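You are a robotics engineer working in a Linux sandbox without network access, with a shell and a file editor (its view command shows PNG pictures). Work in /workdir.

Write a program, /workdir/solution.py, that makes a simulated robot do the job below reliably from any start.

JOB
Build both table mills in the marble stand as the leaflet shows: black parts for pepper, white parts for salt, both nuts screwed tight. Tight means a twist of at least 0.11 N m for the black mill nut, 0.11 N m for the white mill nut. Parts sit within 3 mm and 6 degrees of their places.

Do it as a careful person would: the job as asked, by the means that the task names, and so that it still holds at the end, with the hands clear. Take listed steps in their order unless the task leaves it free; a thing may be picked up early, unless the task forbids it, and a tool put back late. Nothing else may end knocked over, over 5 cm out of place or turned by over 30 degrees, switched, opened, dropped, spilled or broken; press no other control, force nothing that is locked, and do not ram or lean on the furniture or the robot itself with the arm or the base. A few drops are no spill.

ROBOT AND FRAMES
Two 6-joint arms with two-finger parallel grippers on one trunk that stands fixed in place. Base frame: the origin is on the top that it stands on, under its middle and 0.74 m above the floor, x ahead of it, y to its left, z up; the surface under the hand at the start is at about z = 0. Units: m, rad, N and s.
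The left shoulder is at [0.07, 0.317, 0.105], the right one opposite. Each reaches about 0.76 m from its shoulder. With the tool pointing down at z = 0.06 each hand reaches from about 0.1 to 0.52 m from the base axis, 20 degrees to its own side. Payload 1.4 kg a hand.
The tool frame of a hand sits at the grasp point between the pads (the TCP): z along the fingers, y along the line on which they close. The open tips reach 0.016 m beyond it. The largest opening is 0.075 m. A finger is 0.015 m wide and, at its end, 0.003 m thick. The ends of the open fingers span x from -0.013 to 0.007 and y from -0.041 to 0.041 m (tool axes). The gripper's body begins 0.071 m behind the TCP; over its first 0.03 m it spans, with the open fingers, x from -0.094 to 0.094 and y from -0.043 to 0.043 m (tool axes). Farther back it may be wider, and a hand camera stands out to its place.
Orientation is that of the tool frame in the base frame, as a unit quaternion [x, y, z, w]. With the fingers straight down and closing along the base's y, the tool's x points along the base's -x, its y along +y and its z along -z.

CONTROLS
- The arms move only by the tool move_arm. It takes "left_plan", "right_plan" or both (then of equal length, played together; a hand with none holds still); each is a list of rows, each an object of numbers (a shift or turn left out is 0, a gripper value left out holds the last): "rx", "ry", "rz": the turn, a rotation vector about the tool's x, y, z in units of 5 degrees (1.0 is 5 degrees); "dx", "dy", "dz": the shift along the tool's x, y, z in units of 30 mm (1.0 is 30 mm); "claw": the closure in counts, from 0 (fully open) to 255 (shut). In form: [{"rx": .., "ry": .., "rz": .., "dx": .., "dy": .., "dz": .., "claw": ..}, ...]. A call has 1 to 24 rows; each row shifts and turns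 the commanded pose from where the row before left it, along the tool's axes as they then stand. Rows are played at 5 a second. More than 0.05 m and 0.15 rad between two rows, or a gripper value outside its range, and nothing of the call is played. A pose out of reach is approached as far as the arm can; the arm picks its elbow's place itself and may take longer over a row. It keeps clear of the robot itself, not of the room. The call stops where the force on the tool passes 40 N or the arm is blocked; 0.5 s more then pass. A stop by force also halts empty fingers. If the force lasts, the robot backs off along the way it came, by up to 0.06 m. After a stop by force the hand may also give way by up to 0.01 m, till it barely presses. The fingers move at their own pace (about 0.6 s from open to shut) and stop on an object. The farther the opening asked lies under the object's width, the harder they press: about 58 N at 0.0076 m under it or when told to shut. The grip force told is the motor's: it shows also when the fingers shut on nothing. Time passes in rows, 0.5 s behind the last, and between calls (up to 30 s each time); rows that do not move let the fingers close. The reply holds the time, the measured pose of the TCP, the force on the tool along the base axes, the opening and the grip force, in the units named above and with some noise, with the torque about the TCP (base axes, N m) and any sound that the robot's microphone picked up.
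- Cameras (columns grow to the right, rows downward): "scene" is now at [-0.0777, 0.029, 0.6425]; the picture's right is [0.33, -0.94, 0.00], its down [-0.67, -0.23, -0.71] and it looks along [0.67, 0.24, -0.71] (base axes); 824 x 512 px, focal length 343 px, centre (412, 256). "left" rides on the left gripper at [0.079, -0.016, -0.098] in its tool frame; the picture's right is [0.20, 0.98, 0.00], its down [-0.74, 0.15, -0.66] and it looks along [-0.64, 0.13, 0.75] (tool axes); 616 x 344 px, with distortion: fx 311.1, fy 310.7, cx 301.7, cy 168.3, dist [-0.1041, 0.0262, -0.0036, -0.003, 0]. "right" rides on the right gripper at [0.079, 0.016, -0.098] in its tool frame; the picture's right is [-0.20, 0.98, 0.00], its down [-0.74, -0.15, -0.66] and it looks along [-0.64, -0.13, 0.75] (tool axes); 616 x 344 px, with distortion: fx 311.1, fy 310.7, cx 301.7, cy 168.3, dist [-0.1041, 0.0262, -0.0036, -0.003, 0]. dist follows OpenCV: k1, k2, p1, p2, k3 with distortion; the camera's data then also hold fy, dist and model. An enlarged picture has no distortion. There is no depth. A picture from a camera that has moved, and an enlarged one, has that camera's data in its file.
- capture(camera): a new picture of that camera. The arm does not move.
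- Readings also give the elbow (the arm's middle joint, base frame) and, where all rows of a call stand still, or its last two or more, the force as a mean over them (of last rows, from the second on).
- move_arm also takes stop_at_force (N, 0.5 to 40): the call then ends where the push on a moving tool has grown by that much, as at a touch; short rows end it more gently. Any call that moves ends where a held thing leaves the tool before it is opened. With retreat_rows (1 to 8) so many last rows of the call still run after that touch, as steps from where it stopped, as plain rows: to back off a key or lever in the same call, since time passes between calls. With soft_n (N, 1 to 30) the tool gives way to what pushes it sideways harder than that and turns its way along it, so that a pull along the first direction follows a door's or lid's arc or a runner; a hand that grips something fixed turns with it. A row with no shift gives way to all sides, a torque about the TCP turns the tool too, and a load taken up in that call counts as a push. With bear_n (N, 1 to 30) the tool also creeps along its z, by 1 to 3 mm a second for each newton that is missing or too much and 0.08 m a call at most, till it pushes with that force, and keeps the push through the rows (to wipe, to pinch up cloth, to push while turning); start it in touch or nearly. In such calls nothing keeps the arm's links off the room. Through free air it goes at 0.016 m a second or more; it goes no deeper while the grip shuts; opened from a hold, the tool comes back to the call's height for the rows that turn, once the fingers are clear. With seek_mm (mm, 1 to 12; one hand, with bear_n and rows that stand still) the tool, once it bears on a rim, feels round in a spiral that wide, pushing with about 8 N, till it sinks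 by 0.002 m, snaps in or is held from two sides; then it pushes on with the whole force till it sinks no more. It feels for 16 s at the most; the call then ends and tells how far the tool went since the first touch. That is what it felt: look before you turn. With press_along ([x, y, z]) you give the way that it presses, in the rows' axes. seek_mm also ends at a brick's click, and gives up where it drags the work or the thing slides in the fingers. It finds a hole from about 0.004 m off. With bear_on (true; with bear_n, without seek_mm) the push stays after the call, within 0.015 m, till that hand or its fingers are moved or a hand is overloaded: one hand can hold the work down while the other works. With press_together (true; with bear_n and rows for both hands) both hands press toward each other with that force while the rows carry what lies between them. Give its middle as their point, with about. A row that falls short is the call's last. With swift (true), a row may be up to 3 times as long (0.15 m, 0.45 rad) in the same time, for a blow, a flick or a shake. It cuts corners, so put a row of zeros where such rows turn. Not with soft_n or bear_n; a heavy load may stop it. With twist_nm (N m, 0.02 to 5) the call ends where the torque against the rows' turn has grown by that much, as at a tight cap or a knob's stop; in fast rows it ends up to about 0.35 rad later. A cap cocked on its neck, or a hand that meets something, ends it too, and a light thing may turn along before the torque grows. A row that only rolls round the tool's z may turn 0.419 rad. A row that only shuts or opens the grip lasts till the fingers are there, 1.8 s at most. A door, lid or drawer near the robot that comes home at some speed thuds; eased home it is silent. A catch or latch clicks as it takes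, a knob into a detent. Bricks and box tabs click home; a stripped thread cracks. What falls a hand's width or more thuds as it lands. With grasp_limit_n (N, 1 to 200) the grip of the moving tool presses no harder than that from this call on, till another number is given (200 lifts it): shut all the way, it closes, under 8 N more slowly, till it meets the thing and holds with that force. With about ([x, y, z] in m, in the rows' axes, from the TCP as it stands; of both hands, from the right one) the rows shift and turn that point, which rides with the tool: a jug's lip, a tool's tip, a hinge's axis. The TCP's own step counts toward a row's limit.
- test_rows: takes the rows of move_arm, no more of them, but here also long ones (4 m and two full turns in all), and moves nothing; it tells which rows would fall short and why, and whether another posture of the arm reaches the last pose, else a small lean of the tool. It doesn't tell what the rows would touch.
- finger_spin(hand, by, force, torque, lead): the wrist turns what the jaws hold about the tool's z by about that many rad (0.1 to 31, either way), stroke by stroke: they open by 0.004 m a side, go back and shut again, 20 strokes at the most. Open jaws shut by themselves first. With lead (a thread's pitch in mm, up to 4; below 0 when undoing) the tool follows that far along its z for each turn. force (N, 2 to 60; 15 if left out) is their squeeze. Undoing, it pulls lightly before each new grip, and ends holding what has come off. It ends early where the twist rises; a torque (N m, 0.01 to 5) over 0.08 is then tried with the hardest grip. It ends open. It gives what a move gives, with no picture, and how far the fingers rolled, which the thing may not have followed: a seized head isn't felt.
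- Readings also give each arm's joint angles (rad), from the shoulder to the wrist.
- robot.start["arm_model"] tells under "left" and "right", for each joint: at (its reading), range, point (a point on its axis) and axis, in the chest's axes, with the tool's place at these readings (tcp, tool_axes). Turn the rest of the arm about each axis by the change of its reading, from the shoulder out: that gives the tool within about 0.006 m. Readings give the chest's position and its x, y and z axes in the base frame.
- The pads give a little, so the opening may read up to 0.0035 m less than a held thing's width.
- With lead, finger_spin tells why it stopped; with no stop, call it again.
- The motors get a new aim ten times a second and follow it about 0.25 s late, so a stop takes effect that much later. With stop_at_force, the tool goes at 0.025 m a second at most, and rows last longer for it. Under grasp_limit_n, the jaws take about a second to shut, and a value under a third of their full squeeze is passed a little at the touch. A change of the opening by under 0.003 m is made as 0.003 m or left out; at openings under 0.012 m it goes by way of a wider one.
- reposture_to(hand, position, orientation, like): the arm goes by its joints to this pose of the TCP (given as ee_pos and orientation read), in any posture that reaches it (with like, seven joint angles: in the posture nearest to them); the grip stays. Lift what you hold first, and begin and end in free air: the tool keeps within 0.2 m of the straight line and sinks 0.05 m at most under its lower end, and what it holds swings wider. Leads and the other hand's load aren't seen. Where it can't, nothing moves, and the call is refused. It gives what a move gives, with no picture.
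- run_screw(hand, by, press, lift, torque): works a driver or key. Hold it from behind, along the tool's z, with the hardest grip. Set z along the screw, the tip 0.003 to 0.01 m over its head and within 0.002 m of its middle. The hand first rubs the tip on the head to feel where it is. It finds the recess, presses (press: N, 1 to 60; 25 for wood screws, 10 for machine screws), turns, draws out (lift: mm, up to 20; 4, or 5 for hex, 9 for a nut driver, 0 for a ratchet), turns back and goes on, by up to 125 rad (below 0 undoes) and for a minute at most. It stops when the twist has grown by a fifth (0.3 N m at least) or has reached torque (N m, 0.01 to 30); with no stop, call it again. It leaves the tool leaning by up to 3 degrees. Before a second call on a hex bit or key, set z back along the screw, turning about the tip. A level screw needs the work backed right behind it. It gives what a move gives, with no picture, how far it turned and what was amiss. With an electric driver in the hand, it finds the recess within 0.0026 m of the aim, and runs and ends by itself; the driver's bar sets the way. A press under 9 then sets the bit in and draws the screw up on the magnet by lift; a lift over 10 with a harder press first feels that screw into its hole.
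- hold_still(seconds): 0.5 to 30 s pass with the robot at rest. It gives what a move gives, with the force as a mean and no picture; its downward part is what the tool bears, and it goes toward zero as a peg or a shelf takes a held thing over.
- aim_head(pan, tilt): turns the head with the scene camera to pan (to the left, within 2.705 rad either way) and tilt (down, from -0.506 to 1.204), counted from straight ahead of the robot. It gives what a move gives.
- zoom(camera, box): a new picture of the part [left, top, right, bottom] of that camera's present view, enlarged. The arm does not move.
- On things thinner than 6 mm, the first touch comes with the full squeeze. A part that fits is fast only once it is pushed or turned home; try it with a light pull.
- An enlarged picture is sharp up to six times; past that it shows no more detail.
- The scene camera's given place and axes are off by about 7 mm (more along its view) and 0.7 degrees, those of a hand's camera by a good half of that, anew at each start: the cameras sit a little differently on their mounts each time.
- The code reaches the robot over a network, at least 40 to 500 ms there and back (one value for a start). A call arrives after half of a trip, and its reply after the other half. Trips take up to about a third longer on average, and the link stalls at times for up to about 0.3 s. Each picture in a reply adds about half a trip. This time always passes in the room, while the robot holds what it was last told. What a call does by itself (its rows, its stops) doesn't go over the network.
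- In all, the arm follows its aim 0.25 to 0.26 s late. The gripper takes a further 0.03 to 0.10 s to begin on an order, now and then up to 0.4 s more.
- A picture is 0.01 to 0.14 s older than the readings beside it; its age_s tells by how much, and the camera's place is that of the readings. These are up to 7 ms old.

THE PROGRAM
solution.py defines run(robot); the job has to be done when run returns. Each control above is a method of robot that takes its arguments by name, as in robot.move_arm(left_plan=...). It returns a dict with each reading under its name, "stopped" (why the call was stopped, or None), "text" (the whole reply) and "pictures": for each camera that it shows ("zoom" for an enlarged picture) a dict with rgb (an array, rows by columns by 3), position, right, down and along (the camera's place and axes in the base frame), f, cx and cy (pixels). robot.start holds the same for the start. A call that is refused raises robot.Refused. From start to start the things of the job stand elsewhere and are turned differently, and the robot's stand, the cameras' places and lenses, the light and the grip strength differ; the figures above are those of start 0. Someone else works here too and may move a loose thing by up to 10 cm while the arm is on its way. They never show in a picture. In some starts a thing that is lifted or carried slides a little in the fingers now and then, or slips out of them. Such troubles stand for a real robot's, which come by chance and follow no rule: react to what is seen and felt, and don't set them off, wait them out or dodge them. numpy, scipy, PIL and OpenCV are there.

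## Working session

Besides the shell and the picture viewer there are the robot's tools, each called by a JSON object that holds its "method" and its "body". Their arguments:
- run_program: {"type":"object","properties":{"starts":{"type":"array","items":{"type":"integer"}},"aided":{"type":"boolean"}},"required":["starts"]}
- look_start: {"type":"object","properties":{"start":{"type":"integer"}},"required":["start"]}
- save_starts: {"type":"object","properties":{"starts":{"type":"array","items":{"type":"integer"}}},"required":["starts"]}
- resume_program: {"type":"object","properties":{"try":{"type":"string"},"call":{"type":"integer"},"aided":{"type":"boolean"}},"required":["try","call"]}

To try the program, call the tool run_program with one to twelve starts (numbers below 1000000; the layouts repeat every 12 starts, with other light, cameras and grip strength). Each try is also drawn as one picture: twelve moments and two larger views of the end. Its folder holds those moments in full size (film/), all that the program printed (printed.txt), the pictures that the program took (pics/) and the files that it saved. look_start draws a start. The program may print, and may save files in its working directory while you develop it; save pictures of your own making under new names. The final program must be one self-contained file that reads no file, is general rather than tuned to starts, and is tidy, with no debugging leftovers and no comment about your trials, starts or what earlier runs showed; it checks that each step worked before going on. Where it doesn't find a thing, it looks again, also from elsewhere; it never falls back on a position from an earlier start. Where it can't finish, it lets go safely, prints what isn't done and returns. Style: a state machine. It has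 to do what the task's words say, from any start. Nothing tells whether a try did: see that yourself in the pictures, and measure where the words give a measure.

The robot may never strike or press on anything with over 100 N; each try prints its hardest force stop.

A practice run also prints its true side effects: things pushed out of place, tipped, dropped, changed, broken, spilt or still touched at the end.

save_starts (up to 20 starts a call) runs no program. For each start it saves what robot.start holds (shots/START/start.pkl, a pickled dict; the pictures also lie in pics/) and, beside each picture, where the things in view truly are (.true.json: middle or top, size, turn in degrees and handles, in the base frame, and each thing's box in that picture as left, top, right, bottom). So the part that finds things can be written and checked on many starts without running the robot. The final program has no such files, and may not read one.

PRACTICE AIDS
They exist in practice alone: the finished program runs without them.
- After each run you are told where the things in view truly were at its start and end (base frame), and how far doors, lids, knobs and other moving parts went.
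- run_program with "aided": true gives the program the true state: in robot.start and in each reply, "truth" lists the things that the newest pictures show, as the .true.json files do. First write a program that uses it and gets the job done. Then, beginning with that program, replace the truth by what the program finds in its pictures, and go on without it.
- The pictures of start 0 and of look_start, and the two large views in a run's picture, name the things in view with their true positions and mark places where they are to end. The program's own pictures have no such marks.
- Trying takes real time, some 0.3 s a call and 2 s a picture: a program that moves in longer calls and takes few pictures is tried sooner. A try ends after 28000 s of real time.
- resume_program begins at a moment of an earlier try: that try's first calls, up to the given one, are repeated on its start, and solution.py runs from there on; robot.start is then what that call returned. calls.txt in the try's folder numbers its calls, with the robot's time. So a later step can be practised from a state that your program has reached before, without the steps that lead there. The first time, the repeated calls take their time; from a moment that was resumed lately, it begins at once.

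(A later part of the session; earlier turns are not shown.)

```bash
cd /workdir/dev; wc -l p*.py; cat p1_base.py p2_vision.py
```

```text
   125 p1_base.py
   483 p2_vision.py
   338 p3_arm.py
   151 p4_world.py
   285 p5_survey.py
   147 p6_plan.py
    89 p7_scout.py
   239 p8_pick.py
   365 p9_fit.py
   177 p9_job.py
    16 pics.py
  2415 total
"""Builds a pepper mill and a salt mill in their marble stand.

The left hand assembles. The right hand fetches what the left cannot reach and lends its camera
for a view from the side. Lengths are in m and angles in rad, unless a name or a note says mm.
"""
import itertools
import re

import cv2
import numpy as np
from scipy import ndimage
from scipy.linalg import block_diag
from scipy.sparse.csgraph import shortest_path
from scipy.spatial import ConvexHull
from scipy.spatial.distance import cdist
from scipy.spatial.transform import Rotation

MM = 0.001
UP = np.array([0.0, 0.0, 1.0])


class Trouble(Exception):
    """A step did not work; the state machine decides what is tried next."""


# ---------------------------------------------------------------------------------- geometry

def vec(*values):
    return np.array(values, float)


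def norm(v):
    return np.sqrt(np.einsum("...i,...i", v, v))


def unit(v):
    return v / np.maximum(norm(v), 1e-12)[..., None]


def wrap(angle):
    return (angle + np.pi) % (2 * np.pi) - np.pi


def level(angle):
    """The level direction with this bearing."""
    return vec(np.cos(angle), np.sin(angle), 0.0)


def bearing(v):
    return np.arctan2(v[..., 1], v[..., 0])


def at_height(point, z):
    return vec(point[0], point[1], z)


def grid(*ranges):
    return [values.ravel() for values in np.meshgrid(*ranges, indexing="ij")]


def rot(rotvec):
    return Rotation.from_rotvec(rotvec).as_matrix()


def rotvec_of(matrix):
    return Rotation.from_matrix(matrix).as_rotvec()


def angle_between(a, b):
    return np.arctan2(norm(np.cross(a, b)), np.sum(a * b, axis=-1))


def turn_onto(a, b):
    """The shortest turn that takes direction a to direction b, as a rotation vector."""
    axis = np.cross(a, b)
    if norm(axis) < 1e-9:
        axis = np.cross(a, vec(0.6, 0.8, 0.0))
    return unit(axis) * angle_between(a, b)


def lopsided(way, along, across):
    """An ellipsoid, as a matrix, that reaches `along` this way and `across` all others."""
    return across * np.eye(3) + (along - across) * np.outer(unit(way), unit(way))


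class Pose:
    """A place p and axes R (as columns)."""

    def __init__(self, p, R=None):
        self.p = np.array(p, float)
        self.R = np.eye(3) if R is None else np.array(R, float)

    @staticmethod
    def along(p, axis):
        return Pose(p, rot(turn_onto(UP, axis)))

    @property
    def axis(self):
        return self.R[:, 2]

    def point(self, local):
        return np.asarray(local) @ self.R.T + self.p

    def local(self, points):
        return (np.asarray(points) - self.p) @ self.R

    def on_axis(self, height):
        return self.p + self.axis * height

    def __mul__(self, other):
        return Pose(self.point(other.p), self.R @ other.R)

    def inverse(self):
        return Pose(-self.p @ self.R, self.R.T)

    def shifted(self, shift):
        return Pose(self.p + shift, self.R)

    def turned(self, rotvec, about):
        R = rot(rotvec)
        return Pose(about + R @ (self.p - about), R @ self.R)


ORIGIN = Pose(np.zeros(3))


# ---------------------------------------------------------------------------------- pictures

class View:
    """An undistorted picture with its camera."""

    BINS = 8
    CHANNELS = np.float32([[0.33, 0.34, 0.33], [0.7, 0.0, -0.7], [-0.4, 0.8, -0.4]])

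    def __init__(self, picture):
        self.rgb = np.asarray(picture["rgb"], np.float32)
        self.size = vec(self.rgb.shape[1], self.rgb.shape[0])
        self.eye = np.array(picture["position"], float)
        self.axes = np.array([picture[k] for k in ("right", "down", "along")], float)
        self.f = float(picture["f"])
        self.centre = vec(picture["cx"], picture["cy"]) - 0.5
        self._cache = {}

    def project(self, points):
        c = (np.asarray(points) - self.eye) @ self.axes.T
        return self.centre + self.f * c[..., :2] / np.maximum(c[..., 2:], 1e-3)

    def depth(self, points):
        return (np.asarray(points) - self.eye) @ self.axes[2]

    def ray(self, pixels):
        xy = (np.asarray(pixels) - self.centre) / self.f
        return xy @ self.axes[:2] + self.axes[2]

    def on_plane(self, pixels, z=0.0):
        ray = self.ray(pixels)
        return self.eye + ray * (z - self.eye[2]) / np.minimum(ray[..., 2:], -1e-3)

    def holds(self, pixels, border=3):
        return np.all((pixels > border) & (pixels < self.size - 1 - border), axis=-1)

    @staticmethod
    def sample(image, pixels):
        """The image's values at pixels of any array shape."""
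        flat = np.asarray(pixels, np.float32).reshape(-1, 2)
        grid = np.zeros((len(flat) // 1024 + 1, 1024, 2), np.float32)
        grid.reshape(-1, 2)[:len(flat)] = flat
        values = cv2.remap(image, grid, None, cv2.INTER_LINEAR, borderMode=cv2.BORDER_REPLICATE)
        return values.reshape((-1,) + image.shape[2:])[:len(flat)].reshape(pixels.shape[:-1] + image.shape[2:])

    def slopes(self, blur):
        """Slopes of brightness and colour along columns and rows, in units of the picture's grain."""
        if ("slopes", blur) not in self._cache:
            smooth = cv2.GaussianBlur(cv2.transform(self.rgb, self.CHANNELS), (0, 0), blur)
            gx, gy = (cv2.Sobel(smooth, cv2.CV_32F, *order, ksize=1, scale=0.5) for order in ((1, 0), (0, 1)))
            grain = np.percentile(np.abs(gx[::7, ::7]), 40, axis=(0, 1)) * 1.9
            scale = np.diag(1 / np.maximum(grain, 0.3 / blur))
            self._cache["slopes", blur] = cv2.transform(gx, scale), cv2.transform(gy, scale)
        return self._cache["slopes", blur]

    @staticmethod
    def edge_worth(across, along):
        """0 to 1: how surely slopes across and along a line mean an edge on that line."""
        strength = np.maximum(norm(across) - 0.8 * norm(along), 0.0)
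        return strength ** 2 / (strength ** 2 + 9.0)

    def edge_maps(self):
        """For each direction of the normal, a half-size map of the edges' worth."""
        if "maps" not in self._cache:
            gx, gy = (g[::2, ::2].copy() for g in self.slopes(1.6))
            angles = np.float32(np.arange(self.BINS) * np.pi / self.BINS)
            worth = [self.edge_worth(gx * c + gy * s, gy * c - gx * s).astype(np.float32)
                     for c, s in zip(np.cos(angles), np.sin(angles))]
            self._cache["maps"] = [cv2.GaussianBlur(w, (0, 0), 0.7) for w in worth]
        return self._cache["maps"]

    def detail(self):
        """A map, from 0 to 3, of fine detail; seen from near, the wood has none."""
        if "detail" not in self._cache:
            fine, coarse = (cv2.GaussianBlur(self.rgb.mean(axis=2), (0, 0), blur) for blur in (0.9, 2.0))
            self._cache["detail"] = np.clip(np.abs(fine - coarse) / (np.percentile(np.abs(fine - coarse), 60) + 1e-3) - 3, 0, 3)
        return self._cache["detail"]

    def edge_profiles(self, pixels, normals, offsets, blur):
        """The worth of an edge at each offset along each normal."""
        tangents = normals[:, ::-1] * (-1, 1)
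        spots = (pixels[:, None, None] + normals[:, None, None] * offsets[None, :, None, None]
                 + tangents[:, None, None] * vec(-2.5, 0.0, 2.5)[None, None, :, None])
        gx, gy = (self.sample(g, spots).mean(axis=2) for g in self.slopes(blur))
        nx, ny = normals[:, :1, None], normals[:, 1:, None]
        across, along = gx * nx + gy * ny, gy * nx - gx * ny
        return self.edge_worth(across, along), norm(across)


# ---------------------------------------------------------------------------------- shapes

def circle(x, y, z, radius):
    return [(x + radius * np.cos(t), y + radius * np.sin(t), z) for t in np.linspace(0, 2 * np.pi, 41)]


class Turned:
    """A solid of revolution about its z. Its outlines are lists of (radius, height) in mm.

    `walls` give a silhouette, `rims` show as circles; each ends with a weight, below 0 where no edge should be. `section` is a
    list of polygons of the solid, for what it hides. `drums` (radius, bottom, top) enclose it.
    The band `face` (bottom, top, radius) shows its colour.
    """

    CELL = 0.25 * MM

    def __init__(self, section, walls, rims, drums=None, face=None, reversible=False):
        self.section, self.walls, self.rims, self.reversible = section, walls, rims, reversible
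        self.radius, self.height = np.vstack(section).max(axis=0) * MM
        self.drums = drums or [(self.radius / MM, 0, self.height / MM)]
        self.face = vec(*face) * MM if face else vec(0.3 * self.height, 0.97 * self.height, 0.85 * self.radius)
        self.hulls = np.array([circle(0, 0, z0, r)[::2] + circle(0, 0, z1, r)[::2] for r, z0, z1 in self.drums]) * MM
        self.corners = self.hulls.reshape(-1, 3)
        solid = np.zeros((int(self.height / self.CELL) + 4, int(self.radius / self.CELL) + 4), np.uint8)
        for polygon in section:
            cv2.fillPoly(solid, [np.round(np.array(polygon) * MM / self.CELL + (0, 1)).astype(np.int32)], 1)
        self.solid = cv2.erode(solid, np.ones((5, 5), np.uint8)) > 0

    def topped(self, other, lift):
        """This solid with another one on its axis, `lift` higher."""
        dz = lift / MM
        return Turned(self.section + [[(r, z + dz) for r, z in polygon] for polygon in other.section],
                      self.walls + [(r0, z0 + dz, r1, z1 + dz, w) for r0, z0, r1, z1, w in other.walls],
                      self.rims + [(r, z + dz, w) for r, z, w in other.rims],
                      self.drums + [(r, z0 + dz, z1 + dz) for r, z0, z1 in other.drums])

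    def gap(self, pose, points):
        """How far the points lie outside."""
        local = pose.local(points)
        r, z0, z1 = np.transpose(self.drums) * MM
        out, z = norm(local[..., None, :2]) - r, local[..., 2:]
        over = np.maximum(z0 - z, z - z1)
        return (np.hypot(np.maximum(out, 0), np.maximum(over, 0)) + np.minimum(np.maximum(out, over), 0)).min(axis=-1)

    def hides(self, pose, points, eye):
        """Which of the points this solid hides from the eye."""
        start = pose.local(points)
        ray = unit(pose.local(eye) - start)
        flat = np.maximum(norm(ray[:, :2]), 1e-3)
        nearest = -np.sum(start[:, :2] * ray[:, :2], axis=1) / flat ** 2
        inside = np.sqrt(np.maximum(self.radius ** 2 - norm(start[:, :2] + ray[:, :2] * nearest[:, None]) ** 2, 0)) / flat
        ends = np.sort((vec(0, self.height) - start[:, 2:]) / (ray[:, 2:] + 1e-9), axis=1)
        enters = np.maximum(np.maximum(nearest - inside, ends[:, 0]), 0)
        leaves = np.minimum(np.minimum(nearest + inside, ends[:, 1]), norm(pose.local(eye) - start))
        steps = np.linspace(enters, np.maximum(leaves, enters), 64, axis=1)
        x, y, z = (start[:, k, None] + ray[:, k, None] * steps for k in range(3))
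        column = np.minimum(np.sqrt(x * x + y * y) / self.CELL, self.solid.shape[1] - 1)
        row = np.clip(z / self.CELL + 1.5, 0, self.solid.shape[0] - 1)
        return self.solid[row.astype(int), column.astype(int)].any(axis=1)

    def edges(self, pose, eye, spacing):
        """Points on the edges that the eye sees, with their directions and weights."""
        seen_from = pose.local(eye)
        distance, facing = np.hypot(*seen_from[:2]) + 1e-9, bearing(seen_from)
        lines = []
        for r, z, weight in self.rims:
            t = np.linspace(0, 2 * np.pi, max(12, int(2 * np.pi * r * MM / spacing)), endpoint=False)
            c, s = np.cos(t), np.sin(t)
            lines.append((np.c_[r * c, r * s, z + 0 * t] * MM, np.c_[-s, c, 0 * t], weight))
        for r0, z0, r1, z1, weight in self.walls:
            cosine = (r0 * MM + (r1 - r0) / (z1 - z0) * (seen_from[2] - z0 * MM)) / distance
            if abs(cosine) < 1:
                count = max(2, int(abs(z1 - z0) * MM / spacing))
                t = (np.arange(count)[:, None] + 0.5) / count
                for side in (-1, 1):
                    out = level(facing + side * np.arccos(cosine))
                    a, b = (out * r0 + UP * z0) * MM, (out * r1 + UP * z1) * MM
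                    lines.append((a + (b - a) * t, unit(b - a) + 0 * t, weight))
        return visible_edges(self, pose, eye, lines)


def drum(radius, height):
    return Turned([[(0, 0), (radius, 0), (radius, height), (0, height)]], [], [])


def visible_edges(shape, pose, eye, lines):
    points = pose.point(np.vstack([line[0] for line in lines]))
    tangents = np.vstack([line[1] for line in lines]) @ pose.R.T
    weights = np.concatenate([np.full(len(line[0]), line[2]) for line in lines])
    shown = ~shape.hides(pose, points, eye)
    return points[shown], tangents[shown], weights[shown]


class Block:
    """A convex solid, given by its corners, with `lines` (corners, weight) that show as edges; all in mm."""

    def __init__(self, corners, lines=()):
        self.corners = np.array(corners, float) * MM
        self.hulls = self.corners[None]
        self.lines = [(np.array(line, float) * MM, weight) for line, weight in lines]
        self.planes = np.unique(ConvexHull(self.corners).equations.round(6), axis=0)
        self.radius, self.height = norm(self.corners[:, :2]).max(), self.corners[:, 2].max()

    @staticmethod
    def slab(length, width, height, lines=()):
        ring = [(x * length / 2, y * width / 2) for x, y in ((-1, -1), (1, -1), (1, 1), (-1, 1), (-1, -1))]
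        top, foot = ([(x, y, z) for x, y in ring] for z in (height, 0))
        return Block(top + foot, [(top, 1.0), (foot, 0.3), *lines])

    def gap(self, pose, points):
        """How far the points lie outside, at the least."""
        return (pose.local(points) @ self.planes[:, :3].T + self.planes[:, 3]).max(axis=-1)

    def hides(self, pose, points, eye):
        start = pose.local(points)
        outside = start @ self.planes[:, :3].T + self.planes[:, 3] + 0.2 * MM
        closing = (pose.local(eye) - start) @ self.planes[:, :3].T
        crossing = -outside / np.where(np.abs(closing) < 1e-12, 1e-12, closing)
        enters = np.where(closing < 0, crossing, 0.0).max(axis=1)
        leaves = np.where(closing >= 0, crossing, 1.0).min(axis=1)
        return enters < leaves

    def edges(self, pose, eye, spacing):
        lines = []
        for corners, weight in self.lines:
            for a, b in zip(corners, corners[1:]):
                count = max(1, int(norm(b - a) / spacing))
                t = (np.arange(count)[:, None] + 0.5) / count
                lines.append((a + (b - a) * t, unit(b - a) + 0 * t, weight))
        return visible_edges(self, pose, eye, lines)


class Balls:
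    """A solid made of balls."""

    AROUND = unit(np.array([way for way in itertools.product((-1.0, 0.0, 1.0), repeat=3) if any(way)]))

    def __init__(self, centres, radii):
        self.centres, self.radii = centres, radii
        self.hulls = centres[:, None] + radii[:, None, None] * self.AROUND
        self.corners = self.hulls.reshape(-1, 3)

    def gap(self, pose, points):
        return (cdist(pose.local(points), self.centres) - self.radii).min(axis=1)

    @staticmethod
    def cover(centres, radii, points, eye):
        ray, toward = eye - points, centres - points[:, None]
        share = np.clip(np.sum(toward * ray[:, None], axis=-1) / np.sum(ray * ray, axis=-1)[:, None], 0, 1)
        return (norm(toward - share[..., None] * ray[:, None]) < radii).any(axis=1)

    def hides(self, pose, points, eye):
        return self.cover(self.centres, self.radii, pose.local(points), pose.local(eye))


class Group:
    """Several (shape, pose) pairs as one rigid shape, for fitting; it counts as having the first one's size."""

    def __init__(self, members):
        self.members, self.radius, self.height = members, members[0][0].radius, members[0][0].height
        self.corners = np.vstack([pose.point(shape.corners) for shape, pose in members])

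    def edges(self, pose, eye, spacing):
        members, found = [(shape, pose * place) for shape, place in self.members], []
        for shape, place in members:
            edges = shape.edges(place, eye, spacing)
            for other, where in members:
                if where is not place and other.height > 0.02:
                    shown = ~other.hides(where, edges[0], eye)
                    edges = [values[shown] for values in edges]
            found.append(edges)
        return [np.concatenate(values) for values in zip(*found)]


def fingertips(opening):
    """The outlines of both fingertips as the hand's own camera sees them, in the tool's frame."""
    back = [(6, 2.9, 15.5), (6.6, 3.8, 9.6), (7.2, 4.5, 2.6), (8, 5.1, -5.4), (8, 8.4, -17.4)]
    pad = [(5.4, 0.15, 15), (-4.5, 0.15, 15), (-13.3, 0.15, 4.6), (-26, 0.15, -11.4)]
    lines = [([(x, side * (opening / MM / 2 + y), z) for x, y, z in line], 1.0)
             for side in (-1, 1) for line in (back, pad)]
    return Block(PALM.corners / MM, lines)


def finger(side):
    """One finger as two blocks, in the tool's frame but with its pad on y = 0; the first has its outlines."""
    end = [(-36, -18, 7), (-13.3, 4.6, 4.5), (-5.3, 15.8, 3), (5.8, 15.8, 3), (7.2, 2.6, 4.5), (8.2, -18, 8.5)]
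    root = [(8.5, -18, 9), (-38, -18, 7), (9, -45, 30), (-95, -50, 20), (9, -70, 30), (-95, -70, 20)]
    faces = [[[(x, side * thickness * outer, z) for x, z, thickness in piece] for outer in (0, 1)] for piece in (end, root)]
    return [Block(faces[0][0] + faces[0][1], [(face, 1.0) for face in faces[0]]), Block(faces[1][0] + faces[1][1])]


FINGERS = {side: finger(side) for side in (-1, 1)}
PALM = Block(list(itertools.product((-95, 12), (-45, 45), (-85, -60))))


def finger_pair(near, opening):
    """The outlines of both fingers' ends, in the tool's frame, as they look from the side `near`."""
    lines = [(line / MM + (0, side * opening / MM / 2, 0), weight) for side in (near, -near) for line, weight in FINGERS[side][0].lines]
    return Block(np.vstack([line for line, _ in lines[:2]]), lines[:3])


# The inner ends of the plates that the arms stand on, in the base frame.
PLATES = Block([(x, y, z) for x in (24, 96) for y in (-300, 300) for z in (0, 2)],
               [([(x, side * y, 2) for x, y in ((24, 265), (24, 205), (29, 200), (91, 200), (96, 205), (96, 250))], 1.0)
                for side in (-1, 1)]
               + [(circle(x, y, 2, 3)[::5], 1.0) for x in (40, 80) for y in (-250, -210, 210, 250)])
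# The stand's wells lie along its x; its labels lie toward -y.
WELLS = [vec(x, 0.008, 0.012) for x in (-0.055, 0.055)]
LABELS = [vec(x, -0.037, 0.026) for x in (-0.055, 0.055)]
STAND = Block.slab(210, 100, 26, [(circle(x, 8, 26, 29.3), 1.5) for x in (-55, 55)])
PEGS = [vec(x, 0.0, 0.009) for x in (-0.081, -0.027, 0.027, 0.081)]
BOARD = Block.slab(210, 44, 9)
PEG = Block.slab(5, 5, 11)
SHAPES = {
    "jar": Turned(
        [[(0, 0), (25, 0), (28, 4), (25.7, 88), (25.5, 90), (20.8, 90), (20.8, 100), (19.8, 102), (17.7, 102),
          (17.5, 96), (3, 96), (3, 146.5), (1.8, 148), (0, 148)]],
        [(27.6, 6, 25.4, 84, 0.3), (20.8, 91, 20.7, 100, 1), (3, 97, 3, 139, 1), (2.75, 140, 2.75, 146.3, 2)],
        [(25.5, 90, 1), (25.6, 87.8, 0.4), (19.8, 102, 0.7), (17.7, 102, 0.7), (20.8, 90, 0.3), (17.5, 96, 0.3),
         (27, 1, 0.3), (1.9, 148, 1)],
        [(28, 0, 90), (21, 90, 102), (3, 102, 148)], (90, 102, 19.5)),
    "spring": Turned(
        [[(4.8, 0), (6.3, 0), (6.3, 16), (4.8, 16)]],
        [(6.2, 1, 6.2, 15, 1)],
        [(6.15, 0.5, 1), (6.15, 15.5, 1), (4.72, 15.8, 0.7), (4.72, 0.2, 0.7)], reversible=True),
    "ring": Turned(
        [[(13, 0), (16.3, 0), (17, 23), (16.3, 24), (13, 24)]],
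        [(16.75, 1, 16.9, 23, 1)],
        [(16.6, 0.4, 1), (16.9, 23.4, 1), (13, 24, 1), (13, 0, 1)], reversible=True),
    "cone": Turned(
        [[(3.6, 0), (8.2, 0), (11.7, 10), (11.7, 19), (9, 20), (3.6, 20)]],
        [(8.65, 0.5, 11.8, 10, 1), (11.8, 10, 11.8, 18.5, 1)],
        [(8.35, 0, 1), (11.8, 10, 0.3), (11.75, 19, 0.7), (3.65, 20, 1.5), (3.65, 0, 1.5)]),
    "crown": Turned(
        [[(22, 0), (25.7, 0), (27, 48), (25.6, 50), (3.7, 50), (3.7, 44), (22, 44)]],
        [(25.7, 1, 27, 47, 1)],
        [(25.5, 0.3, 0.5), (25.7, 50, 1), (26.9, 48, 0.3), (3.7, 50, 3), (22, 0, 0.5)], face=(46, 50, 18)),
    "nut": Turned(
        [[(0, 12), (3.2, 12), (3.2, 0), (12.3, 0), (13, 1), (13, 14.5), (11, 17), (0, 17)]],
        [(13.05, 1, 13.05, 14.5, 1)],
        [(12.6, 0.4, 1), (13.05, 14.5, 0.3), (11.05, 17, 1), (3.2, 0, 1.5)]),
}
# Seen from the side, any coil of a spring might pass for its end: the end has no edges below it.
SPRING_END = Turned(SHAPES["spring"].section, [(6.2, 0.3, 6.2, 15, 1)],
                    [(6.15, 0.1, 1), (6.15, 1.5, 1), (6.15, 15.5, 1), (4.72, 15.8, 0.7), (6.15, -1.7, -0.4), (6.15, -3.3, -0.4)])
SEATS = {"jar": 0.0, "spring": 0.096, "ring": 0.096, "cone": 0.112, "crown": 0.090, "nut": 0.140}


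# ---------------------------------------------------------------------------------- fitting

class Fit:
    """Lays a shape's edges onto those of a picture, starting from a guessed pose.

    `spread` (m) and `tilt` (rad) tell how far off the guess may be: each is one size, one for each
    base axis, or an ellipsoid. `screens` are (shape, pose) pairs that may stand in front. `span`
    limits the edges that count to these heights of the shape. It tilts about its middle, or about
    the height `pivot`.
    """

    def __init__(self, view, shape, guess, spread, tilt=0.05, screens=(), span=None, pivot=None):
        self.view, self.shape, self.guess, self.span = view, shape, guess, span
        outline = shape.edges(guess, view.eye, shape.radius / 3)[0]
        outline = np.vstack([outline, guess.point(shape.corners[::3] * (1.05, 1.05, 1.0))])
        self.screens = [(solid, place) for solid, place in screens if solid.hides(place, outline, view.eye).any()]
        height = np.mean(span) if span else max(shape.height, 0) / 2
        self.pivot_height = height if pivot is None else pivot
        self.pivot, middle = guess.on_axis(self.pivot_height), guess.on_axis(height)
        self.pose, self.score, self.share, self.whole_weight = guess, 0.0, 0.0, 1.0
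        self.scale = view.f / max(view.depth(middle), 0.02)
        self.spacing = np.clip(shape.radius * self.scale / 14, 2, 6) / self.scale
        spread, tilt = (size if np.ndim(size) == 2 else np.eye(3) * size for size in (spread, tilt))
        self.prior = np.linalg.inv(block_diag(spread @ spread, tilt @ tilt))
        sight = unit(middle - view.eye)
        self.deeper = sight / np.sqrt(sight @ self.prior[:3, :3] @ sight)
        to_pixels = self.scale * (view.axes[:2] - np.outer((view.project(middle) - view.centre) / view.f, view.axes[2]))
        self.scatter = to_pixels @ spread @ spread @ to_pixels.T

    def edges(self, pose):
        points, tangents, weights = self.shape.edges(pose, self.view.eye, self.spacing)
        keep = np.ones(len(points), bool)
        if self.span:
            heights = pose.local(points)[:, 2]
            keep &= (heights >= self.span[0]) & (heights <= self.span[1])
        self.whole_weight = weights[keep].clip(0).sum()
        for shape, place in self.screens:
            keep &= ~shape.hides(place, points, self.view.eye)
        return points[keep], tangents[keep], weights[keep]

    def in_picture(self, points, tangents):
        pixels = self.view.project(points)
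        run = unit(self.view.project(points + tangents * 1e-4) - pixels)
        return pixels, run[:, ::-1] * (1, -1)

    def starts(self, guess, count):
        """The likeliest shifts of a guess across the line of sight."""
        points, tangents, weights = self.edges(guess)
        reach = int(np.clip(1.25 * np.sqrt(self.scatter.diagonal().max()), 2, 130))
        pixels, normals = self.in_picture(points, tangents)
        bins = np.round(bearing(normals) / np.pi * View.BINS).astype(int) % View.BINS
        maps = [np.pad(m, 2 * reach + 1, constant_values=0.12) for m in self.view.edge_maps()]
        total = np.zeros((2 * reach + 1,) * 2, np.float32)
        near = self.view.holds(pixels, -2 * reach + 2)
        for (x, y), k, weight in zip(np.round(pixels[near] / 2).astype(int) + reach + 1, bins[near], weights[near]):
            total += np.float32(weight) * maps[k][y:y + 2 * reach + 1, x:x + 2 * reach + 1]
        shifts = 2.0 * np.stack(np.meshgrid(*[np.arange(-reach, reach + 1)] * 2), axis=-1)
        total = total / max(weights[near].clip(0).sum(), 1e-6) - 0.006 * np.sum(shifts @ np.linalg.inv(self.scatter) * shifts, axis=-1)
        rows, columns = np.nonzero(total == ndimage.maximum_filter(total, 5))
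        best = np.argsort(-total[rows, columns])[:count]
        return [guess.shifted(shifts[rows[i], columns[i]] @ self.view.axes[:2] / self.scale) for i in best]

    def error(self, pose):
        return np.r_[pose.on_axis(self.pivot_height) - self.pivot, rotvec_of(pose.R @ self.guess.R.T)]

    def refine(self, pose, slacks=(5, 4, 3, 2.2, 1.6, 1.2, 1.0, 1.0)):
        """Draws the edges, round by round, to the picture's edges within a shrinking slack (px)."""
        for round_number, slack in enumerate(slacks):
            if round_number % 3 == 0:
                points, tangents, weights = self.edges(pose)
                local, runs = pose.local(points), tangents @ pose.R
            points = pose.point(local)
            pixels, normals = self.in_picture(points, runs @ pose.R.T)
            offsets = np.linspace(-2.5, 2.5, 21) * slack
            worth, strength = self.view.edge_profiles(pixels, normals, offsets, 1.6 if slack > 2 else 1.1)
            crest = (strength / (ndimage.maximum_filter1d(strength, int(8 / slack) * 2 + 1, axis=1) + 1e-6)) ** 6
            belief = worth * crest * np.exp(-0.5 * (offsets / slack) ** 2)
            mass = belief.sum(axis=1) + 1e-9
            misses = belief @ offsets / mass
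            trust = belief.max(axis=1)
            trust = weights.clip(0) * self.view.holds(pixels) * trust / (trust + 0.15) / (6 * (slack ** 2 + 0.5))
            pivot = pose.on_axis(self.pivot_height)
            pull = (self.view.f * normals @ self.view.axes[:2]
                    - np.sum(normals * (pixels - self.view.centre), axis=1)[:, None] * self.view.axes[2])
            pull /= self.view.depth(points)[:, None]
            J = np.c_[pull, np.cross(points - pivot, pull)]
            step = np.linalg.solve(J.T @ (J * trust[:, None]) + self.prior,
                                   1.3 * J.T @ (trust * misses) - self.prior @ self.error(pose))
            pose = pose.turned(step[3:], pivot).shifted(step[:3])
        return pose

    def rate(self, pose):
        """The share of the edges that the picture bears out, and the share that is in view."""
        points, tangents, weights = self.edges(pose)
        pixels, normals = self.in_picture(points, tangents)
        shown = self.view.holds(pixels)
        weight = weights[shown].clip(0).sum()
        if np.sum(weights[shown] > 0) < 8:
            return 0.0, 0.0
        worth, strength = self.view.edge_profiles(pixels, normals, np.arange(-4.0, 5.0), 1.1)
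        worth = worth[:, 3:6].max(axis=1) * (strength[:, 3:6].max(axis=1) / (strength.max(axis=1) + 1e-6)) ** 2
        return max(worth[shown] @ weights[shown] / weight, 0.0), weight / self.whole_weight

    @property
    def evidence(self):
        """The score, raised for a shape that explains much: for choosing among shapes."""
        return self.score * min(1.0, 0.4 + self.share) + 0.06 * np.log(self.score * self.share * self.whole_weight * self.spacing / 0.1 + 1e-3)

    def detail(self):
        """The picture's fine detail, pixel by pixel, inside the shape's outline."""
        inside = np.zeros(self.view.rgb.shape[:2], np.uint8)
        outline = cv2.convexHull(np.round(self.view.project(self.pose.point(self.shape.corners))).astype(np.int32))
        cv2.polylines(cv2.fillConvexPoly(inside, outline, 1), [outline], True, 1, 5)
        return np.r_[self.view.detail()[inside > 0], 0.0]

    def skin(self):
        """Points of the shape's upper part that the picture shows."""
        low, high, radius = self.shape.face
        points = self.pose.point([p for z in np.linspace(low, high, 5) for p in circle(0, 0, z, radius)[::2]])
        for shape, place in self.screens:
            points = points[~shape.hides(place, points, self.view.eye)]
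        return points if len(points) else self.pose.p[None]

    def paleness(self):
        """How bright the shape is in blue, against what lies around it."""
        around = self.pose.on_axis(self.shape.height / 4) + circle(0, 0, 0, self.shape.radius + 0.025)
        own, other = (self.view.sample(self.view.rgb, self.view.project(points))[:, 2] for points in (self.skin(), around))
        return np.percentile(own, 70) / (np.percentile(other, 60) + 1)

    def run(self, tries=3):
        """Searches and refines; with no tries, only refines the guess."""
        points = self.edges(self.guess)[0]
        if len(points) < 8:
            return self
        growth = np.ptp(self.view.project(points + self.deeper) - self.view.project(points), axis=0).max()
        guesses = [self.guess.shifted(k * self.deeper) for k in ((0, -1.3, 1.3) if growth > 8 else (0,))]
        best = -np.inf
        for start in [start for guess in guesses for start in self.starts(guess, tries)] or [self.guess]:
            pose = self.refine(start)
            score, share = self.rate(pose)
            error = self.error(pose)
            merit = score * share ** 0.3 - 0.004 * error @ self.prior @ error
            if merit > best:
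                best, self.pose, self.score, self.share = merit, pose, score, share
        return self
```

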